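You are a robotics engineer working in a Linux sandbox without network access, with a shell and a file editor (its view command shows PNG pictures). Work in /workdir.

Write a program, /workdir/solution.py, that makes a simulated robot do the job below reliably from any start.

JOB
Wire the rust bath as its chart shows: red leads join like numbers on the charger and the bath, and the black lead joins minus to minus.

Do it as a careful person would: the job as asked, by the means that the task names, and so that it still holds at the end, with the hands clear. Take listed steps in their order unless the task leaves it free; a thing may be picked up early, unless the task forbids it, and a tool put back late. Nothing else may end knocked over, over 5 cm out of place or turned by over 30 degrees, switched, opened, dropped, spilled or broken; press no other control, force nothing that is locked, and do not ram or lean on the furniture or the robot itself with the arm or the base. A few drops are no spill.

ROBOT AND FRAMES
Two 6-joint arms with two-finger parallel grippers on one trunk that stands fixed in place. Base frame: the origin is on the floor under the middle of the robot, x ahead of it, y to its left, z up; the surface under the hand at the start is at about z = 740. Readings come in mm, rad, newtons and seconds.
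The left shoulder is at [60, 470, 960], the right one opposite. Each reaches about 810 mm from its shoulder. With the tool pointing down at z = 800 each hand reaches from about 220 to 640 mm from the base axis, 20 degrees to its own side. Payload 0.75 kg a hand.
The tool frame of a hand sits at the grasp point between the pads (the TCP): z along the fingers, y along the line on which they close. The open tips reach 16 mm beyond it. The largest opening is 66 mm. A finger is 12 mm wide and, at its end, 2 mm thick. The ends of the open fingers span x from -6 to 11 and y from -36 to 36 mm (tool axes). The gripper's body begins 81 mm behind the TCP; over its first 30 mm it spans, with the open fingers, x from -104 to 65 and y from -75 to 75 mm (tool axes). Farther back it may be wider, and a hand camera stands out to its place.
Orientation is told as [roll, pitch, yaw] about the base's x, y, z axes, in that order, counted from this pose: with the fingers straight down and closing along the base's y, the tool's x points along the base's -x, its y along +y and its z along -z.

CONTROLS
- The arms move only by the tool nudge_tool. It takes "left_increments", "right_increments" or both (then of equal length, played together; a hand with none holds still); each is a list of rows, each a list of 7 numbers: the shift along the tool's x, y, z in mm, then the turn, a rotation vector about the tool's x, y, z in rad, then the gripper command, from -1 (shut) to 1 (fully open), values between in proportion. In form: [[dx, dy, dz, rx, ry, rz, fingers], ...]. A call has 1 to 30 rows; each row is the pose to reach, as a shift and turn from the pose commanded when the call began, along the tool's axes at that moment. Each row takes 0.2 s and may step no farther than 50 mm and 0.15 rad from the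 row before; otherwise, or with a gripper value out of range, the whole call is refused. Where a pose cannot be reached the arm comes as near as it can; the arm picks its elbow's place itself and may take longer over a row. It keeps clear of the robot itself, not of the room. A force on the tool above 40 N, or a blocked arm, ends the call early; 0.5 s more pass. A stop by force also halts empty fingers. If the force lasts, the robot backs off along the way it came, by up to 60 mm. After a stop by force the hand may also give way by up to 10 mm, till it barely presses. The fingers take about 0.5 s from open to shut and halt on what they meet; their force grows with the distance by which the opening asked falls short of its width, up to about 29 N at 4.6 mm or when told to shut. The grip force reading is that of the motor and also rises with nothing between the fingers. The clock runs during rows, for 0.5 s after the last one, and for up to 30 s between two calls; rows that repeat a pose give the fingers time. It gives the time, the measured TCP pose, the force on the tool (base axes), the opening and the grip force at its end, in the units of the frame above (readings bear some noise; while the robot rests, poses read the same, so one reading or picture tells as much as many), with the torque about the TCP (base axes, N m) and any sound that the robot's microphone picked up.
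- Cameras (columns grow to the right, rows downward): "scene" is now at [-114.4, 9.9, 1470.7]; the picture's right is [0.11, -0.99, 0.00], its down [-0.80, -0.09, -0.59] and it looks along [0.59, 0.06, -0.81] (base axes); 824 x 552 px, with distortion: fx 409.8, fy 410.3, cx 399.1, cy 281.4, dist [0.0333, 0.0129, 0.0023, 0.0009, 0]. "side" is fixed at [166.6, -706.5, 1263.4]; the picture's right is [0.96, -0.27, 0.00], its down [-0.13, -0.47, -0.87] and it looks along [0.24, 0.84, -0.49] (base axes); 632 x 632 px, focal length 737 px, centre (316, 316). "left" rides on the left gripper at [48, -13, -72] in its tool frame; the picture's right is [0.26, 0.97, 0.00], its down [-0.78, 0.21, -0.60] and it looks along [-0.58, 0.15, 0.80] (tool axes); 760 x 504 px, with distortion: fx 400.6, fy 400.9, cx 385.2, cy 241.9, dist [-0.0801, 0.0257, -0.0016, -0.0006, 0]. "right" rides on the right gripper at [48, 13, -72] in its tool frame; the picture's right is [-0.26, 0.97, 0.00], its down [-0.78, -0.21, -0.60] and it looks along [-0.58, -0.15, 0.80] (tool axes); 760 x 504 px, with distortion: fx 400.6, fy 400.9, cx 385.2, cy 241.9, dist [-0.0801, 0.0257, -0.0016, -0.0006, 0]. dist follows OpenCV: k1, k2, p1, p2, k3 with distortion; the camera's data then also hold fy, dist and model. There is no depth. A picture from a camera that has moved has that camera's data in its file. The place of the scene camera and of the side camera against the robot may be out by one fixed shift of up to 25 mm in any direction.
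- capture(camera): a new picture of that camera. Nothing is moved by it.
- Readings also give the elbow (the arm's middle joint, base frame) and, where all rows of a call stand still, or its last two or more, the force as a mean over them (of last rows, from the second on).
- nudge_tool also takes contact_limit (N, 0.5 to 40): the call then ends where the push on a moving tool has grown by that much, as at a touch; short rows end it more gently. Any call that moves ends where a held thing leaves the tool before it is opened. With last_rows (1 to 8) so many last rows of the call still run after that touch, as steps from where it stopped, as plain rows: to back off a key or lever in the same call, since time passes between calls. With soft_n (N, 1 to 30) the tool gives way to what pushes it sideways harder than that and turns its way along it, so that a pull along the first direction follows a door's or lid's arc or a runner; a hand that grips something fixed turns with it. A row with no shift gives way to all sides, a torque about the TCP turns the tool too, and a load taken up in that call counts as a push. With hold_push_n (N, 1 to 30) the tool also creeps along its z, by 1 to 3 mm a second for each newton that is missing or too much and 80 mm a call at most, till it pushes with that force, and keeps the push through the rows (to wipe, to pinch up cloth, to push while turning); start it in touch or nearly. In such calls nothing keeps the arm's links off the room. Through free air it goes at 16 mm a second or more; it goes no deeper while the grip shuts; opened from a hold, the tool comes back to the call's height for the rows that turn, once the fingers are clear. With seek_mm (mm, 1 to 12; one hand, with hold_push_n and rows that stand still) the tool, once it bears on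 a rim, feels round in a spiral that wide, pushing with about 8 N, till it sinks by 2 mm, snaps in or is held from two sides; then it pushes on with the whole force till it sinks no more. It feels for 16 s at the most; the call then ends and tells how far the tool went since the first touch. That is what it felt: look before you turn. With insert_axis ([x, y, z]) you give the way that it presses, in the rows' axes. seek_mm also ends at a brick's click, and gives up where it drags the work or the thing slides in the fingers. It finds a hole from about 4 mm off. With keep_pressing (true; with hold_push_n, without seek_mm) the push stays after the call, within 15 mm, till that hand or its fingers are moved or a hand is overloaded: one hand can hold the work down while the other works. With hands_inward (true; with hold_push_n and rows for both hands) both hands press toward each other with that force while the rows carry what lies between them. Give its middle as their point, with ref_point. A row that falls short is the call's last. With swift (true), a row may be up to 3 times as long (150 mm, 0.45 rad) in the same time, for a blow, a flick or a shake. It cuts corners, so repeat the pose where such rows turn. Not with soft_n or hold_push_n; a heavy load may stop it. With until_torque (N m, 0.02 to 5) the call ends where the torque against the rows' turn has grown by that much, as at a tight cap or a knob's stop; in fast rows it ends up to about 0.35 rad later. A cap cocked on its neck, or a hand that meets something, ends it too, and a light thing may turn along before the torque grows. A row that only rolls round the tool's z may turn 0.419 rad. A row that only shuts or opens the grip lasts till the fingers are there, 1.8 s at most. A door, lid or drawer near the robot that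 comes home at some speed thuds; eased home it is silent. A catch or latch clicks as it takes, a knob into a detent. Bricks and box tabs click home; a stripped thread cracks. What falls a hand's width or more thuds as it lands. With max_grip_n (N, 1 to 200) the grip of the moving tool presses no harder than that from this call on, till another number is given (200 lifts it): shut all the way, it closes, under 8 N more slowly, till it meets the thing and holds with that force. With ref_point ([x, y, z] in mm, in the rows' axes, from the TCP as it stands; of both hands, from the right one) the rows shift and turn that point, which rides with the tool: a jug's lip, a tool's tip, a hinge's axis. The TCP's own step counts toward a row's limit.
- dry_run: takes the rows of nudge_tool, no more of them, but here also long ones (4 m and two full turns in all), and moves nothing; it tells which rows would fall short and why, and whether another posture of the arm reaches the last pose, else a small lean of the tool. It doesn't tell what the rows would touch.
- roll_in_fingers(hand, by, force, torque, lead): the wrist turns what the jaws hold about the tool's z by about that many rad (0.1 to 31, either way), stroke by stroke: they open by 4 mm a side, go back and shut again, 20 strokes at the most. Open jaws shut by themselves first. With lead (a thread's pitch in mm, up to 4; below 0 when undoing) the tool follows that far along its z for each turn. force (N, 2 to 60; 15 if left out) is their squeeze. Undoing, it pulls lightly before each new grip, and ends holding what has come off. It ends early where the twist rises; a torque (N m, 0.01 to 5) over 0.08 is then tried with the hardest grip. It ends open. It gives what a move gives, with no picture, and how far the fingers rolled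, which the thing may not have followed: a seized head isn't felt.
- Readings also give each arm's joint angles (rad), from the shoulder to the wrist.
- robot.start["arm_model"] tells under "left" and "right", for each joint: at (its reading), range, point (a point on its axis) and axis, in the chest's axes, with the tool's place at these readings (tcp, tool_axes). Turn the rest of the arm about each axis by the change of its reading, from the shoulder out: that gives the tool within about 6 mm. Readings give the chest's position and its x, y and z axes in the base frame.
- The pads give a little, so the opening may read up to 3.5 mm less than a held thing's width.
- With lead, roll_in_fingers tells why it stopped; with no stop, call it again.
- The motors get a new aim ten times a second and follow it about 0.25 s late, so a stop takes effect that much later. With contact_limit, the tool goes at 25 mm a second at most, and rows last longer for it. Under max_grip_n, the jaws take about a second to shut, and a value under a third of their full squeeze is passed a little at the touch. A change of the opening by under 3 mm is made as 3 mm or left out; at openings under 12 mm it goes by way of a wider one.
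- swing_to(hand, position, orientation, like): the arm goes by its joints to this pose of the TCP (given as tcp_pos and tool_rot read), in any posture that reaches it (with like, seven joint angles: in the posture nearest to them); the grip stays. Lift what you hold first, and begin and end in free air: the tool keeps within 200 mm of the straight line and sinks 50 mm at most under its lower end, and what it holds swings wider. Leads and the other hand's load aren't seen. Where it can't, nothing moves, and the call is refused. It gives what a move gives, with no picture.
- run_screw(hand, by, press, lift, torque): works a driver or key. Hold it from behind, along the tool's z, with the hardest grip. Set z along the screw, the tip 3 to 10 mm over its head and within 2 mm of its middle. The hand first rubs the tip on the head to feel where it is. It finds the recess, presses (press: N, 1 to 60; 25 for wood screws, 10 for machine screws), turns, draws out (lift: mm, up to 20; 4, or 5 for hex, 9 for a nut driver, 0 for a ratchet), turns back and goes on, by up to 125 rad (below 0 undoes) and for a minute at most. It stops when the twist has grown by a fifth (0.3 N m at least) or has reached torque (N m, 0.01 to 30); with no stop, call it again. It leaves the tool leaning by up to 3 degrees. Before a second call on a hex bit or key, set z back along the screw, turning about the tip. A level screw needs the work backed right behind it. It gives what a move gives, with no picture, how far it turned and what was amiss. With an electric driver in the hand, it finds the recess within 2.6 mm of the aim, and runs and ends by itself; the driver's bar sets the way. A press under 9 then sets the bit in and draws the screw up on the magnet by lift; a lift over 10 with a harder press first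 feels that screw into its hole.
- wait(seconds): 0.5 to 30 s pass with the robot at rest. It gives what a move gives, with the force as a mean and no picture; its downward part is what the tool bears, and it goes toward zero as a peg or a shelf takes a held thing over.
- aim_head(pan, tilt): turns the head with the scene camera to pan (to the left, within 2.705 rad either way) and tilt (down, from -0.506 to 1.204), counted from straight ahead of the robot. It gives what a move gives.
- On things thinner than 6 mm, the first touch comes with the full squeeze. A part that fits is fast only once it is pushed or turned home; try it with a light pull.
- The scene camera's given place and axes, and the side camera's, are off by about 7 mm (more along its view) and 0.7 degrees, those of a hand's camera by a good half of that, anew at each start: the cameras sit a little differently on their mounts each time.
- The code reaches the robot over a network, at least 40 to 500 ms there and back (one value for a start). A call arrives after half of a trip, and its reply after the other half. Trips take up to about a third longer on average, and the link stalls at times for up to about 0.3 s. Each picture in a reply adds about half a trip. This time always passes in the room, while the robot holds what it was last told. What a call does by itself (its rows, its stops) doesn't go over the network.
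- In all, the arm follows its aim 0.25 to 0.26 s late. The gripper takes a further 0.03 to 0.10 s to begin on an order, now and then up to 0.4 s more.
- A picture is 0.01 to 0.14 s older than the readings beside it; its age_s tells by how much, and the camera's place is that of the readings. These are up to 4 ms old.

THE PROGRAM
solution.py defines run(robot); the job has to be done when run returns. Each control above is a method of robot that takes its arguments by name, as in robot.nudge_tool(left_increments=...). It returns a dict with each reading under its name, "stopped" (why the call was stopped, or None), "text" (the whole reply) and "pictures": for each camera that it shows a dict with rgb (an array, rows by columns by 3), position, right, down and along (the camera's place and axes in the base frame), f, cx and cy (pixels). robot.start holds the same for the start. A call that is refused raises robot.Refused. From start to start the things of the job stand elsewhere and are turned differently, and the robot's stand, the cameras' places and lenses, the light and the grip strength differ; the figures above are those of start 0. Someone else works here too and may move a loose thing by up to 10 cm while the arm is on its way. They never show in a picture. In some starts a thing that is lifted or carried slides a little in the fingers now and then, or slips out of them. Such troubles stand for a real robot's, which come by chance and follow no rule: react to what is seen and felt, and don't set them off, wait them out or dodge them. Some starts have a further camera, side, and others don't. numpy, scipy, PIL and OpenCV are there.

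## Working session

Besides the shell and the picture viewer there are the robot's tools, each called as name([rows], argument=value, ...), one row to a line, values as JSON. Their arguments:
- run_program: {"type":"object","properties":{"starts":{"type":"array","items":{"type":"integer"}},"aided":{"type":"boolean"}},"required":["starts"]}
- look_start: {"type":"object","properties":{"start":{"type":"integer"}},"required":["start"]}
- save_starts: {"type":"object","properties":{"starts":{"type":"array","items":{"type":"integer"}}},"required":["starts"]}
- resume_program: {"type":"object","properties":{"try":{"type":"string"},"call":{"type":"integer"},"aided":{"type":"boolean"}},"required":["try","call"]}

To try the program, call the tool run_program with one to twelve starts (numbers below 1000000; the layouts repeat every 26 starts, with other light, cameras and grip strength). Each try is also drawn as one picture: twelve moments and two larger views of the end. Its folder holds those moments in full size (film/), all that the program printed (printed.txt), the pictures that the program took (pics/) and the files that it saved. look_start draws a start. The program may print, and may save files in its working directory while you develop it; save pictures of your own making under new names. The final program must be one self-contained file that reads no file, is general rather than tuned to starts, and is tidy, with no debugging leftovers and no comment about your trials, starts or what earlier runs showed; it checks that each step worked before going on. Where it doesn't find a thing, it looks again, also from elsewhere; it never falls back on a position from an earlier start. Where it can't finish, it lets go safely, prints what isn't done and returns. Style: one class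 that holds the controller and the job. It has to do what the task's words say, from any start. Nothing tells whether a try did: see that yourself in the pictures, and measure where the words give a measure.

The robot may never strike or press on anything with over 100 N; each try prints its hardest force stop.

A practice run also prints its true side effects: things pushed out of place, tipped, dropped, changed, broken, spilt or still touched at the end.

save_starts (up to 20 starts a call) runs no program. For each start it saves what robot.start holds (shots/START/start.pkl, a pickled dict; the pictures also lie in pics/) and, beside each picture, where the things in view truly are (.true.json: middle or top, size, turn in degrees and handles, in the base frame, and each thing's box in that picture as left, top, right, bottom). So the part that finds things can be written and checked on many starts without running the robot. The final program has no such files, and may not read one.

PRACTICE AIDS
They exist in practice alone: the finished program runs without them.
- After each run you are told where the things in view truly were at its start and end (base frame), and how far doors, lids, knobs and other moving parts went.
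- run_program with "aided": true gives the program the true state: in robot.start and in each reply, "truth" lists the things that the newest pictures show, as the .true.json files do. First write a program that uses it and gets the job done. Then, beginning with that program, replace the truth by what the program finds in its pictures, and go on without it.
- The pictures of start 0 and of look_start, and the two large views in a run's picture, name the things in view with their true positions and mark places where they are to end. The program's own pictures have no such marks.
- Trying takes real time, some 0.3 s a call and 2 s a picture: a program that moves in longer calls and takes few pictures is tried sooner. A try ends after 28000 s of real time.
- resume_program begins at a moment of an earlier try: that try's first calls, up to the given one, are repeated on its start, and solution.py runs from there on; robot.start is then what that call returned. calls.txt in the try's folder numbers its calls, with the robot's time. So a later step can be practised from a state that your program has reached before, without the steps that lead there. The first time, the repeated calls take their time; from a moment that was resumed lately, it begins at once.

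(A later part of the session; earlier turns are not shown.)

```bash
cd /workdir && sed -n 740,1040p ctl.py
```

```text
        held.hindered |= further > 5
        held.p = held.p + ray * np.clip(further, -6, 3) * (further <= 5)

    def touch(self, device, name, heading):
        """Sets the pin down beside the hole and sounds it there."""
        self.bear(self.held.hand, self.alight(device, name, heading, 6.5)[1], 3.5)
        self.sound(device, name)

    def pivot(self, angle):
        """Steepens the hand by angle about the tip of the pin, which it keeps lightly pressed down."""
        hand, tip = self.held.hand, self.held.p + TIP * self.held.axis
        R, steps = self.pose(hand)[1], int(abs(angle) / 0.07 + 0.7)
        for step in range(steps):
            (p, Q), goal = self.pose(hand), turn(R[:, 1] * angle * (step + 1) / steps) @ R
            self.creep(hand, p + (Q - goal) @ tip, goal, free=False, push=4.)

    def press(self, rim):
        """Pushes the held plug down ever harder from where its pin has come to rest, twisting it to and fro once it is in the
        hole, and easing off if the hand wanders; rim is the height of the hole's rim. Returns the depth of the pin."""
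        held, hand, force = self.held, self.held.hand, 5.
        tip, steep = held.p + TIP * held.axis, self.pose(hand)[1]
        self.pivot(-self.excess(held))
        p, R = self.pose(hand)
        line = at = p + R @ tip
        for side in (1, -1) * 12:
            depth, home = rim - at[2], held.home
            line = at if depth < 5 else line
            Q = turn(UP * 0.07 * side * (depth > 5 and not home)) @ R
            self.creep(hand, np.r_[line[:2], at[2]] - Q @ tip, Q, free=False, push=force)
            at = self.pose(hand)[0] + self.pose(hand)[1] @ tip
            force += 2.5 * (rim - at[2] < depth + 1.5 and not held.home)
            depth = rim - at[2]
            if depth > 8:
                held.stands = (np.r_[line[:2], rim + TIP - 11.5], steep)
            if (home or force > (21 if depth > 3.5 else 10) or np.linalg.norm(self.last[hand + "_force"]) > 34
                    or np.linalg.norm((at - line)[:2]) > 6 or depth > 19):
                break
        self.creep(hand, *self.pose(hand), free=False)
        depth = rim - (self.pose(hand)[0] + self.pose(hand)[1] @ tip)[2]
        if depth < 6.5:
            held.stands = None
        return depth

    def shove(self):
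        """Pushes a plug that stands in its socket home with the fingertips on its shoulder, for it would slide between the pads.
        A side load jams the pin, so the hand works off the one that it feels, and then rocks about that."""
        held, hand = self.held, self.held.hand
        centre, R = held.stands
        ahead, left, drag = flat(R[:, 2]), np.cross(UP, flat(R[:, 2])), np.zeros(3)
        self.set_grip(hand, 22.)
        self.move(hand, centre + (BODY + 4.5) * UP + 3 * ahead - R @ CORNER, R, within=1.5)
        self.set_grip(hand, 0., 5.)
        line = self.pose(hand)[0]
        for push, forth, aside in self.SHOVES:
            force = np.array(self.last[hand + "_force"])
            if held.home or np.linalg.norm(force) > 37 or np.linalg.norm((self.pose(hand)[0] - line)[:2]) > 6:
                break
            drag = np.clip(drag + (push > 10) * 0.7 * (force * [1, 1, 0] + forth * ahead + aside * left), -14, 14)
            self.creep(hand, np.r_[line[:2], self.pose(hand)[0][2]], R, free=False, push=push, drag=drag)
        self.creep(hand, *self.pose(hand), free=False)

    def pull_out(self):
        """Lifts the held plug off a device, twisting it out of the socket if need be. Tells whether it came; if it sticks,
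        the hand only lifts the device a little, and sinks again as it eases off."""
        held, hand = self.held, self.held.hand
        if held.stands:
            centre, R = held.stands
            self.set_grip(hand, 22.)
            self.move(hand, centre - R @ self.SEAT, R, within=1.5)
            held.p = self.SEAT
            self.set_grip(hand, 0.)
        start, R = self.pose(hand)
        for i, pull in enumerate(range(2, 28, 3)):
            Q = turn(UP * 0.07 * (-1) ** i) @ R
            self.creep(hand, np.r_[start[:2], self.pose(hand)[0][2] + 4] + (R - Q) @ held.p, Q, free=False, push=-pull)
            if self.pose(hand)[0][2] > start[2] + 18:
                break
        self.creep(hand, self.pose(hand)[0], R, free=False)
        if held.stands and self.pose(hand)[0][2] < start[2] + 7:
            return False
        held.stands, held.home = None, False
        return True

    def find_hole(self, device, name, heading, drift):
        """Sets the pin on a socket and presses it in; after a miss it tries once more. Adds what it learns to drift."""
        held, hand = self.held, self.held.hand
        for again in (True, False):
            p, R = self.alight(device, name, heading, 0, drift)
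            drift += 0.5 * np.clip(self.pose(hand)[0] - p, -2.5, 2.5) * [1, 1, 0]
            depth = self.press((p + R @ (held.p + TIP * held.axis))[2])
            if depth > 3.5 or held.home:
                return
            if again:
                self.pivot(self.excess(held))
                self.sound(device, name, max(depth - 0.4, 0))

    def plug_in(self, device, name, heading):
        """From close before a socket, gets the held plug home in it."""
        held, hand, drift = self.held, self.held.hand, np.zeros(3)
        for way in (1, -1, 1, -1):
            self.touch(device, name, heading)
            if held.hindered:
                self.sweep(device, name, heading, way)
                self.touch(device, name, heading)
            self.find_hole(device, name, heading, drift)
            if held.stands and not held.home:
                self.shove()
            if held.home:
                return
            held.hindered |= held.stands is not None or way < 0
            if not self.pull_out():
                return self.shove()
            self.gauge(self.look(hand), anew=True)
        raise Mishap("the plug does not go home")

    def face(self, device, name):
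        """Brings the pin close before a socket, and comes again from another side if the arm turns out to be at its limit
        there. Returns the heading."""
        hand = self.held.hand
        for least in (-0.3, 0, 0):
            merit, heading = self.best_heading(hand, device, name)
            if merit < least:
                break
            self.approach(device, name, heading)
            if self.heading_merit(hand, device, name, heading) > np.clip(self.best_heading(hand, device, name)[0] - 0.1, 0, 0.15):
                return heading
            self.move(hand, *self.aim(device, name, heading, *self.LOOKOUTS[0]))
        raise Mishap(f"the {hand} hand can't get at the socket")

    def insert(self, device, name):
        held, hand = self.held, self.held.hand
        try:
            heading = self.face(device, name)
            self.plug_in(device, name, heading)
        except Mishap:
            if not held.home:
                self.failed[hand, device.name, name] += 1
                raise
            self.creep(hand, *self.pose(hand), free=False)
        self.held = None
        held.plug.socket, device.filled[name] = (device, name), held.plug
        self.set_grip(hand, 26.)
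        p, R = self.pose(hand)
        self.move(hand, p - 28 * level(heading) + 16 * UP, R)
        self.move(hand, p - 70 * level(heading) + 90 * UP, R)

    # ---------------------------------------------------------------- the job

    def free_places(self, plug, anchor):
        """Spots and directions on the table where a plug may be laid, with their costs, the best first; anchor is the socket
        of the lead's other end."""
        busy = np.maximum(cord_map(self.scene, RED), cord_map(self.scene, DARK)) > 0.7
        busy &= box_distance(CELLS, plug.p - 4 * plug.axis, heading_of(plug.axis), [40, 16, 99]) > 0
        gap = CELL * cv2.distanceTransform((~busy).astype(np.uint8), cv2.DIST_L2, 5)
        solid = np.min([box_distance(CELLS, device.p, device.heading, [*device.half, 200]) for device in self.devices], 0)
        spots = CELLS[::3, ::3][(self.table & (gap > 5) & (solid > 14))[::3, ::3]] * [1, 1, 0] + LYING * UP
        spots = spots[self.open_table(self.scene.p, spots, 14)]
        index, heading = grid(np.arange(len(spots)), np.radians(np.arange(0, 360, 12)))
        spots, axes = spots[index], np.c_[np.cos(heading), np.sin(heading), 0 * heading]
        cost = np.linalg.norm(spots - plug.p, axis=1) / 250 + 0.7 * (1 - axes @ plug.axis)
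        for s, t, need in ((-20, 0, 7), (-10, 0, 11), (0, 0, 11), (10, 0, 11), (20, 0, 5), (28, 0, 5), (2, 16, 7), (2, -16, 7)):
            cells = cell_of(spots + s * axes + t * np.cross(UP, axes))
            cost += 0.6 * np.maximum(1 - gap[cells] / need, 0) + 9 * (solid[cells] < need + 2)
        rear = spots - 24 * axes
        for p, axis in plug.laid:
            cost += 0.7 * np.exp(-np.linalg.norm(spots - p, axis=1) / 30 - 2 * (1 - axes @ axis))
        if anchor is not None:
            span = np.linalg.norm((rear - anchor)[:, :2], axis=1)
            cost += np.maximum(span - SLACK, 0) / 50 + 9 * (span > SLACK + 70)
        if plug.mate.socket is None:
            cost += np.maximum(np.linalg.norm(rear - plug.mate.p, axis=1) - (CORD - 30), 0) / 70
        return [(spots[i], axes[i], cost[i]) for i in np.argsort(cost)[:6000]]

    def better_place(self, plug, taker, ways, anchor=None):
        """One of the hands in ways (each with its best grasp), and a place to which it can move a plug so that the hand
        named taker, if any, can take it for plugging, even if the cord turns it somewhat."""
        best = (np.inf,)
        for p, axis, cost in self.free_places(plug, self.socket(*plug.mate.socket) if plug.mate.socket else anchor):
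            if cost > best[0]:
                break
            for hand, (own, (slant, _, flip)) in ways.items():
                merit = self.grasp_merit(hand, plug, p, axis, (slant, 0, flip)) if own > 0 else 0
                if taker and merit > 0.2:
                    merit = min(merit + 0.3, max(self.sure_merit(taker, plug, p, axis, slant, 0.4) for slant in (UPRIGHT, 1.25)))
                if merit > 0.2:
                    best = min(best, (cost + 1.5 * (1 - merit) + 1 - own, hand, p, axis), key=lambda way: way[0])
        if len(best) == 1:
            raise Mishap("there is no way to move the plug to a better place")
        return best[1:]

    def graspable(self, plug):
        return max(self.best_grasp(hand, plug, False)[0] for hand in SIDES) > 0.05

    def shift(self, plug, taker, anchor=None):
        if not self.graspable(plug):
            return self.rake(plug)
        hand, p, axis = self.better_place(plug, taker, {hand: self.best_grasp(hand, plug, False) for hand in SIDES}, anchor)
        self.take(hand, plug, False)
        self.lay(p, axis, 12)

    def put_back(self):
        """After a mishap, lays down the plug that a hand still holds."""
        held, hand = self.held, self.held.hand
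        start, R = self.pose(hand)
        if start[2] < 940:
            if not self.pull_out():
                return
            self.move(hand, np.r_[start[:2] - 30 * unit(start[:2] - self.shoulder[hand][:2]), min(start[2] + 90, 970)], R)
        self.lay(*self.better_place(held.plug, hand, {hand: (1, held.style)})[1:], 28)

    def way(self, plug, device, name):
        """The cost of putting a plug into a socket, the hand that does it, and whether it can take the plug as it lies."""
        ways = []
        for hand in SIDES:
            reach = self.best_heading(hand, device, name)[0]
            take = self.best_grasp(hand, plug, True)[0]
            cost = 2 * (1 - reach) + 50 * (reach <= 0.1) + 1.5 * self.failed[hand, device.name, name]
            ways.append((cost + (1 - take if take > 0.15 else 3), hand, take > 0.15))
        return min(ways)

    def whole_leads(self, name):
        """The plugs of the known leads that are not yet spoken for and have the colour for these sockets."""
        return [plug for plug in self.plugs if plug.colour == (DARK if name == "minus" else RED)
                and plug.mate and not any(end is plug or end is plug.mate for end in self.leads.values())]

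    def choose_plug(self, device, name):
        """The plug for a socket. Like-named sockets get the farthest loose lead of their colour, and each its nearer end."""
        if name not in self.leads:
            if not self.whole_leads(name):
                self.search(np.array([200, self.devices[0].p[1] + 130, LYING]), lambda: self.whole_leads(name))
            self.leads[name] = max(self.whole_leads(name), key=lambda plug: plug.p[0] + plug.mate.p[0])
        ends = [plug for plug in (self.leads[name], self.leads[name].mate) if plug.socket is None]
        return max(ends, key=lambda plug: plug.p[1] if device is self.devices[0] else -plug.p[1])

    def dragged_well(self, plug, socket):
        """Whether a plug stays clear of the devices when its other end drags it toward a socket."""
        away = (plug.p - socket) * [1, 1, 0]
        pull = np.linalg.norm(away) - TRAIL
        return pull < 25 or all(box_distance(plug.p - pull * unit(away), device.p, device.heading, [*device.half, 200]) > 27 for device in self.devices)

    def advance(self, device, name):
        """Takes the next step toward filling a socket: plugs its plug in, or lays one end of its lead ready."""
        plug = self.choose_plug(device, name)
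        if not plug.seen:
            plug.stirred = True
            self.search(plug.p, lambda: plug.seen)
        mate, socket = plug.mate, self.socket(device, name)
        _, hand, ready = self.way(plug, device, name)
        if not ready:
            self.shift(plug, hand)
        elif mate.seen and len(mate.tried + mate.laid) < 2 and not self.dragged_well(mate, socket):
            self.shift(mate, self.way(mate, self.devices[device is self.devices[0]], name)[1], socket)
        else:
            self.take(hand, plug, True)
            self.trim(device, name)
            self.insert(device, name)

    def recover(self):
        """Leaves both hands empty."""
        for _ in range(2):
            try:
                if self.held:
                    self.put_back()
            except Mishap as mishap:
                print(mishap)
        self.held = None
        for hand in SIDES:
            if self.grip[hand] < 20:
                try:
                    self.set_grip(hand, 30.)
                except Mishap as mishap:
                    print(mishap)

    def empty_sockets(self):
        return [(device, name) for device, names in zip(self.devices, (self.CHARGER_ORDER, self.BATH_ORDER)) for name in names
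                if name not in device.filled]

    def run(self):
        steps = Counter()
        while steps["mishaps"] < 40:
            try:
                self.survey()
                due = [(device, name) for device, name in self.empty_sockets() if steps[device.name, name] < 14]
                if not due:
                    break
                device, name = due[0]
                steps[device.name, name] += 1
                self.advance(device, name)
            except Mishap as mishap:
                print(f"mishap: {mishap}")
                steps["mishaps"] += 1
                self.recover()
        empty = ", ".join(f"{name} of the {device.name}" for device, name in self.empty_sockets())
        print(f"not wired: {empty}" if empty else "all five leads are plugged in")


def run(robot):
    Wiring(robot).run()
```

```bash
cd /workdir && cat t28.py && sed -n 1,140p dev.py && cat debug.py
```

```text
from t8 import *
import time
for n in range(26):
    w=world(n); c,b=w.devices; o='%2d'%n
    for k in w.CHARGER_ORDER:
        if k in('minus','1'):
            o+=' | c%s'%k[0]
            for s in (58,72):
                w.held=Bag(p=np.array([4.,0,12]),axis=np.array([np.sin(np.radians(s)),0,np.cos(np.radians(s))]),plug=w.plugs[0])
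                m,h,hand=max((*w.best_heading(h,c,k),h) for h in SIDES); o+=' %s%.1f@%d'%(hand[0],m,np.degrees(h-c.heading))
        c.filled[k]=w.plugs[0]
    for k in w.BATH_ORDER:
        o+=' | b%s'%k[0]; w.held=None; t=time.time()
        hand=max((*w.best_heading(h,b,k),h) for h in SIDES)[2]; t=time.time()-t
        for s in (52,58,64,72):
            w.held=Bag(p=np.array([4.,0,12]),axis=np.array([np.sin(np.radians(s)),0,np.cos(np.radians(s))]),plug=w.plugs[0])
            m,h=w.best_heading(hand,b,k)
            if k in '13' or s in (58,72): o+=' %s%.1f@%.0f'%(hand[0] if s<59 and (s==52 or k not in '13') else '',m,np.degrees(h-b.heading))
        b.filled[k]=w.plugs[0]
    print(o.replace('0.','.'))
print(t)
from vis import *


def box_outline(eye, low, high, layer, pitch):
    """The silhouette of a box as seen from eye, all in the box's axes."""
    low, high = np.array(low, float), np.array(high, float)
    parts = []
    for i in range(3):
        j, k = (i + 1) % 3, (i + 2) % 3
        for sj in (-1, 1):
            for sk in (-1, 1):
                a = low.copy()
                a[j], a[k] = (high if sj > 0 else low)[j], (high if sk > 0 else low)[k]
                faces_j, faces_k = sj * (eye[j] - a[j]) > 0, sk * (eye[k] - a[k]) > 0
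                if faces_j != faces_k and not (i < 2 and a[2] == low[2]):
                    b = a.copy()
                    a[i], b[i] = low[i] + 3, high[i] - 3
                    ends = (a, b) if (sj * sk > 0) == faces_j else (b, a)
                    parts.append(strip(*ends, max(2, int((high[i] - low[i]) / pitch)), layer))
    return np.vstack(parts) if parts else np.zeros((0, 7))


def rectangle(x0, x1, y0, y1, layer, pitch):
    corners = np.array([(x0, y0, 0), (x1, y0, 0), (x1, y1, 0), (x0, y1, 0), (x0, y0, 0)], float)
    return np.vstack([strip(a, b, int(np.linalg.norm(b - a) / pitch), layer) for a, b in zip(corners, corners[1:])])


def spots(xs, ys, zs, layer, wanted):
    return np.stack(grid(xs, ys, zs), 1), layer, wanted


def charger_model():
    row, pitch = -15.9, 38.8
    sockets = {name: np.array([row, (2 - i) * pitch, 0]) for i, name in enumerate(("1", "2", "3", "4", "minus"))}

    def outline(eye):
        parts = [box_outline(eye, (-64.4, -99.5, -75), (64.4, 99.5, 0), BLUE, 8), rectangle(19.5, 59.8, -92, -36.7, WHITE, 6)]
        for name, (x, y, _) in sockets.items():
            parts += [circle(x, y, 10.55, DARK if name == "minus" else RED, 24), circle(x, y, 2.2, DARK, 6)]
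        return np.vstack(parts)

    reds = np.array([p + d for name, p in sockets.items() if name != "minus" for d in ((6, 0, 0), (-6, 0, 0), (0, 6, 0), (0, -6, 0))])
    groups = [(reds, RED, 1), spots([row], pitch * np.arange(-2.5, 3), [0], BLUE, 1), spots([row - 5, row + 5], [-2 * pitch - 5, -2 * pitch + 5], [0], RED, 0),
              spots([20, 35, 50], [-20, 10, 40, 70, 90], [0], BLUE, 1), spots([22, 34, 46], [-82, -63, -44], [0], WHITE, 1),
              spots([-58], [-90, -57, -19, 19, 57, 90], [0], BLUE, 1), spots([-30, 10, 40], [-112, 112], [0], BLUE, 0), spots([77], [-60, 0, 60], [0], BLUE, 0)]
    return Bag(name="charger", top=820., half=np.array([65., 100.]), solids=[(0, 65, 100, 820)], sockets=sockets, outline=outline,
               groups=groups, behind_plug=(BLUE, 0, (15, 18, 21, 24)), plain_rings=(12.5, 14), filled={})


def bath_model():
    sockets = {name: np.array([x, y, 0.]) for name, x, y in (("1", 49, 85), ("2", -40, 85), ("3", 49, -85), ("4", -40, -85), ("minus", -25.1, 0))}

    def outline(eye):
        parts = []
        for name, (x, y, _) in sockets.items():
            parts += [circle(x, y, 9.85, GOLD, 24), circle(x, y, 2.1, DARK, 6),
                      box_outline(eye, (x - 34.5, y - 17.8, -18), (x + 15.4, y + 17.8, 0), DARK if name == "minus" else RED, 6)]
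        return np.vstack(parts)

    def around(names, offsets):
        return np.array([sockets[name] + (*d, 0) for name in names for d in offsets])

    ring, block = ((6, 0), (-6, 0), (0, 6), (0, -6)), ((10, 14), (10, -14), (-12, 14), (-12, -14), (-28, 14), (-28, -14))
    groups = [(around(sockets, ring), GOLD, 1), (around("1234", block), RED, 1), (around(["minus"], block[:4]), DARK, 1),
              (around("1234", ((-10, 33), (-10, -33))), RED, 0)]
    return Bag(name="bath", top=846., half=np.array([84., 122.]), solids=[(0, 84, 122, 822), (-5, 71, 104, 846)], sockets=sockets,
               outline=outline, groups=groups, behind_plug=(GOLD, 90, (0, 2)), plain_rings=(6, 8.6), filled={})


def uncovered(model, eye, points):
    """Which points of a device are not behind a plug that stands on it; all in the device's axes."""
    clear = np.ones(len(points), bool)
    sight = unit(points - eye)
    for name in model.filled:
        for height in (3, 13, 23, 33):
            middle = model.sockets[name] + height * UP - eye
            clear &= np.linalg.norm(middle - (sight @ middle)[:, None] * sight, axis=1) > 9
    return clear


def device_score(view, model, eye, shifts, turns):
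    groups = [(points[uncovered(model, eye, points)], layer, wanted) for points, layer, wanted in model.groups]
    if model.filled:
        stands = [(model.sockets[name] + height * UP, plug.colour) for name, plug in model.filled.items() for height in (10, 18, 26)]
        groups.append((np.array([at for at, _ in stands]), np.array([colour for _, colour in stands]), 1))
    score = 1.0
    for points, layer, wanted in groups:
        px = project(view, points @ turns.transpose(0, 2, 1) + shifts[:, None])
        seen = in_sight(view, px)
        match, unseen = 1 - np.abs(sample(view.paint, layer, px) - wanted), 0.2 * len(points) + 0.1
        score = score * (0.1 + 0.9 * ((match * seen).sum(1) + 0.5 * unseen) / (seen.sum(1) + unseen))
    return score


def fit_device(view, model, p, R, spread, reaches, pivot):
    eye = R.T @ (view.p - p)
    outline = model.outline(eye)
    depth = (outline[:, :3] @ R.T + p - view.p) @ view.R[:, 2]
    sight = unit(eye - outline[:, :3])
    outline = outline[(depth > 30) & (sight[:, 2] > 0.16) & uncovered(model, eye, outline[:, :3])]

    def pose(x):
        return pivot + x[:3] + turn(x[3:]) @ (p - pivot), turn(x[3:]) @ R

    fit = fit_outline(view, lambda x: placed(outline, *pose(x)), spread, reaches)
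    p, R = pose(fit.x)
    discs = {name: fit.good[np.linalg.norm(outline[:, :3] - at, axis=1) < 11].sum() for name, at in model.sockets.items()}
    return Bag(p=p, R=R, fit=fit, discs=discs, score=fit.good.sum() / (fit.shown.sum() + 30))


def find_device(view, model, p, R, span, twist, spread, step, pivot=None):
    """Searches within span (mm) and twist (rad) of a pose for the best fit; turns are about pivot."""
    dx, dy, yaw = grid(*[step * np.arange(-(span // step), span // step + 1)] * 2, np.linspace(-twist, twist, 2 * int(twist / 0.07) + 1))
    shifts, turns, eye = p + np.c_[dx, dy, 0 * dx] @ R.T, R @ turn(yaw[:, None] * UP), R.T @ (view.p - p)
    score = np.concatenate([device_score(view, model, eye, shifts[i:i + 4000], turns[i:i + 4000]) for i in range(0, len(dx), 4000)])
    score *= 1 - 0.3 * (dx ** 2 + dy ** 2) / (span + 1) ** 2 / 2
    grain = np.linalg.norm(model.sockets["minus"] - eye) / view.f[0]
    reaches = np.clip(np.array([2, 1.4, 0.8, 0.4]) * step / grain, 2, 25).tolist() + [3, 2]
    fits = []
    while len(fits) < 4 and score.max() > 0:
        best = score.argmax()
        fits.append(fit_device(view, model, shifts[best], turns[best], spread, reaches, shifts[best] if pivot is None else pivot))
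        score[np.linalg.norm(shifts - shifts[best], axis=1) < 15] = 0
    return max(fits, key=lambda found: found.score)


def cord_near(view, model, name, p, R):
    """Whether something redder or darker crosses the plain surface round a socket of a device at this pose."""
    rings = np.vstack([circle(0, 0, radius, 0, 40)[:, :3] for radius in model.plain_rings])
    px = project(view, p + (model.sockets[name] + rings) @ R.T)
    px = px[in_sight(view, px)]
    if len(px) < 10:
        return False
    red, dark = sample(view.hue, RED, px), sample(view.hue, DARK, px)
    return np.sum(red > np.percentile(red, 30) + 45) + np.sum(dark > np.median(dark) + 40) > 7


# ======== development only ========
import time as _time, pickle as _pickle, traceback as _tb
from PIL import Image as _Image, ImageDraw as _Draw
np.set_printoptions(precision=1, suppress=True, linewidth=250)
_log = open("log.txt", "w"); _views = []; _S = Bag(depth=0, n=0, truth=None, w=None)
def L(*a): _log.write(" " * _S.depth + " ".join(str(x) for x in a) + "\n"); _log.flush()
def _s(v):
    if isinstance(v, Bag):
        if hasattr(v, "name"): return v.name
        if hasattr(v, "rgb"): return "view"
        if hasattr(v, "colour"): return "plug%s%s" % ("RGK"[v.colour], v.p[:2].round())
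        return "bag"
    if isinstance(v, np.ndarray):
        if v.shape == (3, 3): return "R" + str(np.degrees(Rotation.from_matrix(v @ STRAIGHT_DOWN).as_euler("ZXY")).round())
        return str(v.round(2))
    if isinstance(v, (tuple, list)): return "(" + ",".join(_s(x) for x in v[:8]) + ")"
    if isinstance(v, float): return "%.2f" % v
    return str(v)
def _flush():
    while _views:
        n, v, fits = _views.pop()
        im = _Image.fromarray((255 * (v.rgb / 255.) ** .8).astype(np.uint8)); d = _Draw.Draw(im)
        for f in fits:
            for p, g, s in zip(f.px, f.good, f.shown):
                if s: d.rectangle([p[0] - .5, p[1] - .5, p[0] + .5, p[1] + .5], fill=(0, 255, 0) if g > .4 else (255, 0, 255))
        im.save("o%03d.jpg" % n, quality=88)
def _rec(name, pick):
    f = globals()[name]
    def g(view, *a, **k):
        r = f(view, *a, **k)
        if _views: _views[-1][2].extend(pick(r))
        if name == "find_device" and len(a) > 7:
            with open("fits.pkl", "ab") as o: _pickle.dump(dict(n=_S.n, pic=_S.pic, p=view.p, R=view.R, tcp=view.tcp, hidden=np.packbits(view.hidden), dev=a[0].name, filled={n: p.colour for n, p in a[0].filled.items()}, args=a[1:], found=(r.p, r.R, r.score, r.discs)), o)
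        if name == "find_device": L("  dev", a[0].name, r.p, np.degrees(turn_of(r.R @ a[2].T)), "d", r.p - a[1], "score %.2f" % r.score, [int(x) for x in r.discs.values()])
        if name == "fit_held": L("  held", "search" in k, "%.2f %.2f" % (2 * r.match - r.ends, r.ends), r.p, "slant %.1f" % np.degrees(np.arctan2(r.axis[0], r.axis[2])))
        if name == "lying_plugs": L("  plugs", " ".join("%s%s%d/%d" % ("RGK"[p.colour], p.p.round().astype(int), p.paint * 100, p.edges * 100) for p in r if p.edges > .4))
        return r
    globals()[name] = g
_rec("find_device", lambda r: [r.fit]); _rec("lying_plugs", lambda r: [p.fit for p in r if p.edges > .45]); _rec("fit_held", lambda r: [r.fit])
_mv = make_view
def make_view(pic):
    _flush(); v = _mv(pic); _views.append((_S.n, v, [])); return v
class _Robot:
    def __init__(s, r): s.r = r; s.start = r.start; s.Refused = r.Refused
    def __getattr__(s, name):
        def f(**k):
            r = getattr(s.r, name)(**k); _S.n += 1
            if name == "capture":
                T = r.get("truth"); o = ""; pic = r["pictures"][k["camera"]]
                if k["camera"] == "scene": _S.scene = dict(pic, rgb=cv2.imencode(".png", pic["rgb"])[1])
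                else: _S.pic = {a: b for a, b in pic.items() if a != "rgb"}
                if T and k["camera"] != "scene":
                    p = _S.w.pose(k["camera"])[0]; P = [t for t in T if "plug" in t["name"]]
                    if P: t = min(P, key=lambda t: np.linalg.norm(t["centre"] - p)); o = "true %s tilt %s yaw %s" % (t["centre"], t["tilt"], t["yaw"])
                L("  #%d pic" % _S.n, k["camera"], o)
            elif name == "nudge_tool":
                h = "left" if "left_increments" in k else "right"; opt = {a: b for a, b in k.items() if "incr" not in a and a != "insert_axis"}
                extra = [l.replace("the commanded pose is now the measured one", "RB").replace(" tool went since the first touch", "").replace("the force on the tool changed", "touch")[:110] for l in r["text"].split("\n") if l and not l.startswith(("left_", "right_", "time", "chest", "head ", "left joints allow", "right joints allow"))]
                L("  #%d t%.0f" % (_S.n, r["time_s"]), h[0], len(k[h + "_increments"]), _S.goal, "->", np.array(r[h + "_tcp_pos"]), "F", np.array(r[h + "_force"]).round(), "w", r[h + "_grip_width"], opt or "", extra or "")
            return r
        return f
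def _state(w):
    ix = lambda p: next((i for i, q in enumerate(w.plugs) if q is p), None)
    return dict(devices=[(d.p, d.heading, d.seen_by, {n: ix(p) for n, p in d.filled.items()}) for d in w.devices], offset=w.offset, table=w.table, mount=w.mount,
                plugs=[dict(vars(p), mate=ix(p.mate), socket=p.socket and (p.socket[0].name == "bath", p.socket[1])) for p in w.plugs], leads={n: ix(p) for n, p in w.leads.items()},
                pic=_S.scene, last={k: v for k, v in w.last.items() if k not in ("pictures", "truth")})
def _trace(name):
    f = getattr(Wiring, name)
    def g(self, *a, **k):
        if name == "advance": _pickle.dump(_state(self), open("s%04d.pkl" % _S.n, "wb"))
        _S.w = self; L(name, *map(_s, a)); _S.depth += 1
        try:
            r = f(self, *a, **k)
            if name == "sound": L("= sounded", self.held.p, "hindered" * bool(self.held.hindered))
            elif name == "survey": L("= stands", " ".join("%s%s" % (d.name[0], n) for d in self.devices for n in d.filled), "loose", [_s(p) + "?" * (not p.seen) for p in self.plugs if not p.socket])
            elif r is not None: L("=", _s(r))
            if name == "take": L("mount", [(m.p - m.told_p, round(m.quality, 2)) for m in self.mount.values()], "offset", list(self.offset.values()))
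            return r
        except Mishap as m:
            L("!!", m); raise
        finally: _S.depth -= 1
    setattr(Wiring, name, g)
for _n in "advance survey choose_plug take lay insert shift spot sound lower recover press search rake shove pull_out put_back sweep trim approach sight close_on touch pivot face".split():
    if hasattr(Wiring, _n): _trace(_n)
def _goal(name):
    f = getattr(Wiring, name)
    def g(self, hand, p, R, *a, **k):
        _S.goal = "%s%s%s" % (name[0], p, " F%d" % k["push"] if k.get("push") else ""); r = f(self, hand, p, R, *a, **k); _S.goal = ""; return r
    setattr(Wiring, name, g)
_S.goal = ""; _goal("move"); _goal("creep")
_print = print; LIMIT = 4; _S.mishaps = 0
class _Enough(Exception): pass
def print(*a):
    L(*a)
    if str(a[0]).startswith("mishap: "):
        _S.mishaps += 1
        if _S.mishaps > LIMIT: raise _Enough()
    if str(a[0]).startswith(("not wired", "all five")): _print(*a, "mishaps", _S.mishaps)
_sg = Wiring.set_grip
def _set_grip(self, hand, width, force=200.):
    if width == 26. and "truth" in self.robot.start: L("gap"); self.look(hand); L("= 0 ")
    _sg(self, hand, width, force)
Wiring.set_grip = _set_grip
def run(robot):
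    try: Wiring(_Robot(robot)).run()
    except _Enough: _print("gave up")
    except Exception: L(_tb.format_exc()); _print(_tb.format_exc()[-300:])
    _flush()
```

```bash
cd /workdir && cat vis.py geo.py
```

```text
from collections import Counter
from types import SimpleNamespace as Bag
import cv2
import numpy as np
from scipy.optimize import linear_sum_assignment
from scipy.sparse import coo_matrix
from scipy.sparse.csgraph import dijkstra
from scipy.spatial.transform import Rotation

UP = np.array([0., 0., 1.])
RED, GOLD, DARK, GREEN, BLUE, WHITE = range(6)


def unit(v):
    v = np.asarray(v, float)
    return v / np.maximum(np.linalg.norm(v, axis=-1, keepdims=True), 1e-9)


def flat(v):
    return unit(v * np.array([1, 1, 0]))


def turn(v):
    return Rotation.from_rotvec(v).as_matrix()


def turn_of(R):
    return Rotation.from_matrix(R).as_rotvec()


def ramp(v, low, high):
    return np.clip((v - low) / (high - low), 0, 1)


def make_view(pic):
    """A picture with its camera, its edge channels and its colour classes."""
    u, _, vt = np.linalg.svd(np.stack([pic["right"], pic["down"], pic["along"]], 1))
    rgb = cv2.GaussianBlur(pic["rgb"].astype(np.float32), (0, 0), 0.6)
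    few = rgb[::4, ::4].reshape(-1, 3) + 1
    tint = few / few.mean(1, keepdims=True)
    neutral = (np.abs(tint - 1).max(1) < 0.12) & (few.mean(1) > 85)
    bright = 170.
    if neutral.sum() > 200:
        rgb /= np.median(tint[neutral], 0).astype(np.float32)
        bright = np.median(few[neutral].mean(1))
    r, g, b = cv2.split(rgb)
    grey = (r + g + b) / 3
    red = ramp((r - np.maximum(g, b)) / (r + 30), 0.24, 0.42)
    gold = ramp((g - b) / (g + 30), 0.07, 0.2) * (1 - red)
    blue = ramp((b - r) / (b + 30), 0.08, 0.2)
    pale = 1 - np.maximum(np.maximum(red, gold), blue)
    return Bag(rgb=pic["rgb"], p=np.array(pic["position"], float), R=u @ vt, hidden=np.zeros(r.shape, bool),
               f=np.array([pic["f"], pic.get("fy", pic["f"])]), c=np.array([pic["cx"], pic["cy"]]),
               dist=np.array(pic.get("dist", np.zeros(5)), float),
               edge=np.stack([r - g, 1.5 * (g - b), -110 * np.log(grey + 15), g, 1.5 * (b - r), np.minimum(g, r)]),
               hue=np.stack([220 * (r - g) / (r + g + 20), 330 * (g - b) / (g + b + 20), -110 * np.log(grey + 15)]),
               paint=np.stack([red, gold, ramp(grey / bright, 0.66, 0.5) * pale, 0 * red, blue,
                               ramp(grey / bright, 0.6, 0.85) * pale]))


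def project(view, points):
    q = (np.asarray(points, float) - view.p) @ view.R
    depth = np.maximum(q[..., 2], 1e-3)
    x, y = np.clip(q[..., 0] / depth, -2, 2), np.clip(q[..., 1] / depth, -2, 2)
    k1, k2, p1, p2, k3 = view.dist
    r2 = x * x + y * y
    k = 1 + r2 * (k1 + r2 * (k2 + r2 * k3))
    return view.c + view.f * np.stack([x * k + 2 * p1 * x * y + p2 * (r2 + 2 * x * x),
                                       y * k + p1 * (r2 + 2 * y * y) + 2 * p2 * x * y], -1)


def rays(view, pixels):
    K = np.array([[view.f[0], 0, view.c[0]], [0, view.f[1], view.c[1]], [0, 0, 1]])
    n = cv2.undistortPoints(np.asarray(pixels, float).reshape(-1, 1, 2), K, view.dist)[:, 0]
    return np.c_[n, np.ones(len(n))] @ view.R.T


def on_level(view, pixels, z):
    r = rays(view, pixels)
    return view.p + r * (z - view.p[2]) / np.minimum(r[:, 2:], -1e-3)


def inside(view, px, rim=1):
    h, w = view.rgb.shape[:2]
    return (px[..., 0] >= rim) & (px[..., 0] < w - 1 - rim) & (px[..., 1] >= rim) & (px[..., 1] < h - 1 - rim)


def in_sight(view, px, rim=2):
    h, w = view.hidden.shape
    return inside(view, px, rim) & ~view.hidden[np.clip(px[..., 1], 0, h - 1).astype(int), np.clip(px[..., 0], 0, w - 1).astype(int)]


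def grid(*ranges):
    return [g.ravel() for g in np.meshgrid(*ranges)]


def sample(stack, layer, px):
    x = np.clip(px[..., 0], 0, stack.shape[2] - 1.001)
    y = np.clip(px[..., 1], 0, stack.shape[1] - 1.001)
    i, j = y.astype(int), x.astype(int)
    x, y = x - j, y - i
    return ((stack[layer, i, j] * (1 - x) + stack[layer, i, j + 1] * x) * (1 - y)
            + (stack[layer, i + 1, j] * (1 - x) + stack[layer, i + 1, j + 1] * x) * y)


def find_edges(view, outline, reach):
    """For each outline point, the nearest place along its normal where its channel falls."""
    points, along, layer = outline[:, :3], outline[:, 3:6], outline[:, 6].astype(int)
    px = project(view, points)
    t = unit(project(view, points + 0.05 * along) - px)
    normal = np.stack([-t[:, 1], t[:, 0]], 1)
    steps = np.arange(-reach - 1.5, reach + 1.6, 0.5)
    line = px[:, None] + normal[:, None] * steps[:, None]
    profile = sum(sample(view.edge, layer[:, None], line + k * t[:, None]) for k in (-1, 0, 1)) / 3
    fall = profile[:, :-4] - profile[:, 4:]
    steps = steps[2:-2]
    peak = (fall[:, 1:-1] >= fall[:, :-2]) & (fall[:, 1:-1] >= fall[:, 2:]) & in_sight(view, line[:, 3:-3])
    merit = np.where(peak, np.sqrt(np.maximum(fall[:, 1:-1], 0)) * (1 - 0.4 * (steps[1:-1] / reach) ** 2), 0)
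    k, n = merit.argmax(1) + 1, np.arange(len(px))
    a, b, c = fall[n, k - 1], fall[n, k], fall[n, k + 1]
    offset = steps[k] + 0.25 * np.clip((a - c) / np.minimum(a - 2 * b + c, -1e-6), -1, 1)
    return px + normal * offset[:, None], normal, ramp(b, 8, 28) * (merit.max(1) > 0)


def edge_support(view, outline, shifts, turns, gap):
    """For each of several poses of an outline, the share of it that has an edge within gap pixels."""
    points = outline[:, :3] @ turns.transpose(0, 2, 1) + shifts[:, None]
    px = project(view, points)
    t = unit(project(view, points + 0.05 * outline[:, 3:6] @ turns.transpose(0, 2, 1)) - px)
    normal = gap * np.stack([-t[..., 1], t[..., 0]], -1)
    layer = outline[:, 6].astype(int)
    fall = sample(view.edge, layer, px - normal) - sample(view.edge, layer, px + normal)
    return (np.sqrt(ramp(fall, 5, 120)) * in_sight(view, px)).mean(1)


def fit_outline(view, outline_of, spread, reaches, start=None):
    """Fits the parameters of an outline to the picture; spread is their prior deviation about zero."""
    spread = np.asarray(spread, float)
    x = np.zeros(len(spread)) if start is None else np.array(start, float)
    for reach in reaches:
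        outline = outline_of(x)
        found, normal, trust = find_edges(view, outline, reach)
        px = project(view, outline[:, :3])
        miss = ((found - px) * normal).sum(1)
        J = np.stack([((project(view, outline_of(x + d)[:, :3]) - px) * normal).sum(1) * 100
                      for d in np.diag(spread / 100)], 1)
        step = np.zeros(len(x))
        for scale in (reach / 2, reach / 3, reach / 4, reach / 5):
            w = trust / (1 + ((miss - J @ step) / max(scale, 0.6)) ** 2) ** 2
            info = J.T @ (J * w[:, None]) + np.eye(len(x))
            step = np.linalg.solve(info, J.T @ (w * miss) - x / spread)
        x = x + step * spread
    left = miss - J @ step
    return Bag(x=x, good=trust * (np.abs(left) < 1.3), shown=in_sight(view, px, 3), px=px, miss=left, found=found,
               cov=np.linalg.inv(info) * np.outer(spread, spread))


def circle(x, y, radius, layer, n):
    a = np.arange(n) * 2 * np.pi / n
    return np.c_[x + radius * np.cos(a), y + radius * np.sin(a), 0 * a, -np.sin(a), np.cos(a), 0 * a, np.full(n, layer)]


def placed(outline, p, R):
    return np.c_[outline[:, :3] @ R.T + p, outline[:, 3:6] @ R.T, outline[:, 6]]


def strip(a, b, n, layer):
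    a, b = np.asarray(a, float), np.asarray(b, float)
    at = a + (b - a) * (np.arange(n)[:, None] + 0.5) / n
    return np.c_[at, np.tile(unit(b - a), (n, 1)), np.full(n, layer)]


def finger_outline(width):
    """The edges of both fingers that the hand's camera sees, in tool axes."""
    parts = []
    for side in (1, -1):
        at = np.array([(14.3, 15.1, -15), (8.5, 2.5, 14), (8, 0, 15), (-1.3, 0, 15), (-2, 0.1, 14), (-14.2, 3.5, -20)])
        at = (at + [0, width / 2, 0]) * [1, side, 1]
        part = np.vstack([strip(at[0], at[1], 14, DARK), strip(at[2], at[3], 5, DARK), strip(at[4], at[5], 14, DARK)])
        part[:, 3:6] *= side
        parts.append(part)
    return np.vstack(parts)


def finger_mask(view, p, R, width, sides=(1, -1)):
    mask = np.zeros(view.rgb.shape[:2], np.uint8)
    tip = [(8.3, 0, 15), (8.3, 2, 15), (-1.6, 0, 15), (-25, 6.5, -50), (16, 19, -24), (14.3, 3, -15), (23, 6, -45), (0, 22, -50)]
    root = [(16, 19, -24), (25, 23, -38), (27, 23, -50), (23, 6, -45), (-25, 6.5, -50), (-25, 25, -65), (20, 40, -62), (20, 4, -62)]
    for side in sides:
        for part in (tip, root):
            px = project(view, p + ((np.array(part) + [0, width / 2, 0]) * [1, side, 1]) @ R.T)
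            cv2.fillConvexPoly(mask, cv2.convexHull(px.round().astype(np.int32)), 1)
    return cv2.dilate(mask, np.ones((3, 3), np.uint8)).astype(bool)


BODY, TIP, PIN = 14.5, 30.5, 1.85
ENDS = slice(-17, None)


def plug_outline(eye, centre, axis, colour):
    """The silhouette of a banana plug seen from eye; centre is the middle of its body, axis points to the pin.

    The sides come first, then the ENDS of the body and of the pin."""
    half, body, pin, tip = BODY, 7.5, PIN, TIP
    across = unit(np.cross(centre - eye, axis))
    away = np.cross(axis, across)
    range_ = (centre - eye) @ away
    parts = []
    for s0, r0, s1, r1, n, layer in ((1.5 - half, body, half - 1.5, body, 12, colour), (half + 3, pin, tip - 2, pin, 8, GOLD),
                                     (-22.5, 3.1, -half - 3, 3.95, 5, colour)):
        for side in (1, -1):
            lean = r0 / range_
            out = side * across * np.sqrt(1 - lean ** 2) - away * lean
            ends = [centre + s0 * axis + r0 * out, centre + s1 * axis + r1 * out]
            parts.append(strip(*ends[::side], n, layer))
    for s, r, end, angles, layer in ((half, body, 1, (-.95, -.75, -.55, .55, .75, .95), colour), (-half, body, -1, (-1.1, -.9, .9, 1.1), colour)):
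        a = np.array(angles)[:, None]
        rim = away * -np.sign((centre + s * axis - eye) @ axis) * end
        at = centre + s * axis + r * (np.sin(a) * across + np.cos(a) * rim)
        parts.append(np.c_[at, -end * (np.cos(a) * across - np.sin(a) * rim), np.full(len(a), layer)])
    a = np.linspace(-0.9, 0.9, 7)[:, None]
    ball = centre + (tip - pin) * axis
    ahead = np.cross(across, unit(ball - eye))
    parts.append(np.c_[ball + pin * (np.sin(a) * across + np.cos(a) * ahead), np.sin(a) * ahead - np.cos(a) * across, np.full(7, GOLD)])
    return np.vstack(parts)


def plug_score(view, centres, axes, colour):
    """How well plugs at these poses agree with the colours of the picture, from 0 to 1."""
    across = unit(np.cross(centres - view.p, axes))
    pad = 2 * np.linalg.norm(centres[0] - view.p) / view.f[0]
    groups = (([(s, t) for s in (-10, -5, 0, 5, 10) for t in (-4, 0, 4)], colour, 1, 0),
              ([(-18, 0), (-21, 0)], colour, 1, 0.3),
              ([(20, 0), (23, 0), (26, 0)], GOLD, 1, 0.4),
              ([(s, t * (10.5 + pad)) for s in (-9, 0, 9) for t in (-1, 1)], colour, 0, 0),
              ([(s, t * (6 + pad)) for s in (17 + pad, 25, -20 - pad) for t in (-1, 1)] + [(25, 0), (34, 0)], colour, 0, 0),
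              ([(24, -5 - pad), (24, 5 + pad), (35 + pad, 0)], GOLD, 0, 0.6))
    score = 1.0
    for spots, layer, wanted, floor in groups:
        s, t = np.array(spots, float).T
        px = project(view, centres[:, None] + s[:, None] * axes[:, None] + t[:, None] * across[:, None])
        match = np.where(in_sight(view, px), 1 - np.abs(sample(view.paint, layer, px) - wanted), 0.2 if wanted else 0.8)
        score = score * (floor + (1 - floor) * match.mean(1))
    return score


def fit_lying(view, p, axis, colour, lift):
    """Sharpens the pose of a lying plug on its outline; its height may be out by lift."""
    grain = np.linalg.norm(p - view.p) / view.f[0]
    yaw, ahead, aside = grid(np.radians(np.arange(-12, 13, 3)), np.arange(-4, 4.1), np.arange(-4.2, 4.3, 0.7))
    shifts = p + ahead[:, None] * flat(axis) + aside[:, None] * np.cross(UP, flat(axis))
    turns = turn(yaw[:, None] * UP)
    best = edge_support(view, placed(plug_outline(view.p, p, axis, colour), -p, np.eye(3)), shifts, turns, max(1.3, 0.8 / grain)).argmax()
    p, axis = shifts[best], turns[best] @ axis

    def pose(x):
        return p + x[:3], unit(axis + x[3] * np.cross(UP, axis) + x[4] * UP)

    fit = fit_outline(view, lambda x: plug_outline(view.p, *pose(x), colour), [4, 4, lift, .15, 0.02 * lift + 0.02], [max(2., 1.3 / grain), 2, 2, 2])
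    p, axis = pose(fit.x)
    return Bag(p=p, axis=axis, colour=colour, fit=fit, paint=plug_score(view, p[None], axis[None], colour)[0],
               edges=fit.good.sum() / (0.7 * fit.shown.sum() + 0.3 * len(fit.good)))


def fit_resting(view, p, axis, colour, lift):
    """Like fit_lying, but a plug that is seen from close by may also lie tilted across a cord."""
    best = fit_lying(view, p, flat(axis), colour, lift)
    if np.linalg.norm(p - view.p) < 260 and 0.3 < best.edges < 0.8:
        sight = (view.p - p) / (view.p - p)[2]
        tilted = [fit_lying(view, p + rise * sight, unit(flat(axis) + tilt * UP), colour, lift) for tilt in (-0.4, 0.4) for rise in (0, 7)]
        best = max([best] + [fit for fit in tilted if fit.edges > best.edges + 0.1], key=lambda fit: fit.edges)
    return best


def lying_plugs(view, z=747.5, lift=6., allowed=lambda spots: True):
    """The plugs that lie level at height z."""
    yaw, ahead, aside = grid(np.radians(np.arange(0, 360, 8)), np.arange(-9, 10, 3), (-2, 0, 2))
    axes = np.c_[np.cos(yaw), np.sin(yaw), 0 * yaw]
    shifts = ahead[:, None] * axes + aside[:, None] * np.cross(UP, axes)
    plugs = []
    for colour in (RED, DARK):
        depth = cv2.distanceTransform(((view.paint[colour] > 0.5) & ~view.hidden).astype(np.uint8), cv2.DIST_L2, 5)
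        rows, columns = np.nonzero((depth >= cv2.dilate(depth, np.ones((5, 5), np.uint8))) & (depth > 1.5))
        if not len(rows):
            continue
        spots = on_level(view, np.c_[columns, rows], z)
        radius = depth[rows, columns] * ((spots - view.p) @ view.R[:, 2]) / view.f[0]
        keep = (radius > 4) & (radius < 14) & (np.abs(spots[:, 0] - 450) < 300) & (np.abs(spots[:, 1]) < 600) & allowed(spots)
        tried = np.zeros((0, 3))
        for spot in spots[keep][np.argsort(-radius[keep])]:
            if (np.linalg.norm(tried - spot, axis=1) < 7).any():
                continue
            tried = np.vstack([tried, spot])
            score = plug_score(view, spot + shifts, axes, colour)
            if score.max() > 0.25:
                best = (score > 0.9 * score.max()) & (axes @ axes[score.argmax()] > 0)
                plugs.append(fit_resting(view, spot + shifts[best].mean(0), axes[best].mean(0), colour, lift))
    plugs.sort(key=lambda plug: -plug.edges * plug.paint ** 0.5)
    return [a for i, a in enumerate(plugs) if all(np.linalg.norm(a.p - b.p) > 14 for b in plugs[:i])]


CELL = 2.5
CELLS = np.stack(np.meshgrid(np.arange(160, 680, CELL), np.arange(-480, 560, CELL), [742.], indexing="ij"), -1)[:, :, 0]


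def cell_of(points):
    at = np.round((points[..., :2] - CELLS[0, 0, :2]) / CELL).astype(int)
    return np.clip(at[..., 0], 0, CELLS.shape[0] - 1), np.clip(at[..., 1], 0, CELLS.shape[1] - 1)


def cord_map(view, colour):
    """How much each cell of the table looks like a cord or a plug of this colour, from 0 to 1."""
    tone = sample(view.edge, colour, project(view, CELLS)).astype(np.float32)
    return ramp(cv2.morphologyEx(tone, cv2.MORPH_TOPHAT, np.ones((11, 11), np.uint8)), 12, 40)


def cord_lengths(view, ends, colour):
    """The lengths of the ways between cord ends on the table, where bare table counts many times over."""
    toll = 21 - 20 * cord_map(view, colour)
    index = np.arange(toll.size).reshape(toll.shape)
    links = [(index[:-1], index[1:], 1), (index[:, :-1], index[:, 1:], 1), (index[:-1, :-1], index[1:, 1:], 1.41), (index[:-1, 1:], index[1:, :-1], 1.41)]
    a, b = (np.concatenate([link[i].ravel() for link in links]) for i in (0, 1))
    steps = np.concatenate([np.full(link[0].size, link[2] * CELL) for link in links])
    graph = coo_matrix((steps * (toll.ravel()[a] + toll.ravel()[b]) / 2, (a, b)), (toll.size, toll.size))
    nodes = index[cell_of(ends)]
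    return dijkstra(graph, directed=False, indices=nodes)[:, nodes]
SIDES = {"left": 1, "right": -1}
STRAIGHT_DOWN = np.diag([-1., 1., -1.])
TABLE = 740.
LYING = TABLE + 7.5
CORD = 490.
SLACK = 350.
TRAIL = 385.
UPRIGHT = np.pi / 2
CORNER = np.array([8.3, 0, 15])
JOINTS = (0, 1, 3, 4, 5, 6)
PLAY = np.radians([0.16, 0.8, 0.34, 0.05, 0.2, 0.05])
STIFFNESS = 1000 * np.array([150., 230, 260, 57, 87, 10])


def tool_axes(heading, lean=0., roll=0.):
    """A tool that faces heading, with its fingers leaning that way and rolled about that direction."""
    return Rotation.from_euler("ZXY", [heading, roll, -lean]).as_matrix() @ STRAIGHT_DOWN


def level(heading):
    return np.array([np.cos(heading), np.sin(heading), 0.])


def heading_of(v):
    return np.arctan2(v[1], v[0])


def wrapped(angle):
    return (angle + np.pi) % (2 * np.pi) - np.pi


def aligning(a, b):
    """The least turn that takes the direction a to b."""
    return turn(unit(np.cross(a, b)) * np.arccos(np.clip(a @ b, -1, 1)))


def gripper_points(hand, width):
    """Points on the hull of the gripper in tool axes, and which of them lie on the fingers."""
    fingers = [(x, side * (width / 2 + 2 + 0.3 * (16 - z)), z) for side in (1, -1) for z in (15, 5, -8, -22, -36, -50, -62)
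               for x in (min(8 + 0.3 * (16 - z), 28), max(-2 - 0.39 * (16 - z), -28))]
    body = np.vstack([np.stack(grid(*part), 1) for part in (
        ((-20, 0, 20), np.linspace(-75, 75, 13), [-73]), ((-32, 32), np.linspace(-75, 75, 7), [-100]),
        ((45, 65), np.array((-10, 0, 10)) - 16 * SIDES[hand], (-73, -93)),
        ((-65, -106), (-21, 0, 21), [-105]), ([-118], (-21, 0, 21), [-133]), ((-35, 35), (-35, 0, 35), (-140, -180, -220)))])
    return np.vstack([fingers, body]), np.arange(len(fingers) + len(body)) < len(fingers)


def box_distance(points, centre, heading, half):
    d = np.abs((points - centre) @ turn(UP * heading)) - half
    return np.linalg.norm(np.maximum(d, 0), axis=-1) + np.minimum(d.max(-1), 0)


def twist_between(start, goal):
    return np.r_[goal[0] - start[0], turn_of(goal[1] @ start[1].T)]


def fit_held(view, p, axis, colour, search=False):
    """Fits a plug between the fingers, in tool axes: about the given pose, or after a search all round it."""
    across = np.array([0., 1, 0])
    away = np.cross(axis, across)
    if search:
        along, deep, pitch = grid(np.arange(-12, 13.), np.arange(-8, 9, 2.), np.arange(-.5, .51, .1))
        shifts, turns = p + along[:, None] * axis + deep[:, None] * away, turn(pitch[:, None] * across)
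        best = edge_support(view, placed(plug_outline(view.p, p, axis, colour), -p, np.eye(3)), shifts, turns, 3.).argmax()
        p, axis = shifts[best], turns[best] @ axis
        away = unit(np.cross(axis, across))

    def pose(x):
        return p + x[0] * axis + x[1] * away + x[2] * across, turn(x[3] * across + x[4] * away) @ axis

    spread, reaches = ([4, 3, .5, .1, .02], [6, 3, 2, 2]) if search else ([.5, .2, .3, .003, .005], [3, 2])
    fit = fit_outline(view, lambda x: plug_outline(view.p, *pose(x), colour), spread, reaches)
    p, axis = pose(fit.x)
    ends = fit.good[ENDS].mean()
    return Bag(p=p, axis=axis, fit=fit, ends=ends, match=(ends + fit.good.sum() / max(fit.shown.sum(), 30)) / 2)
```

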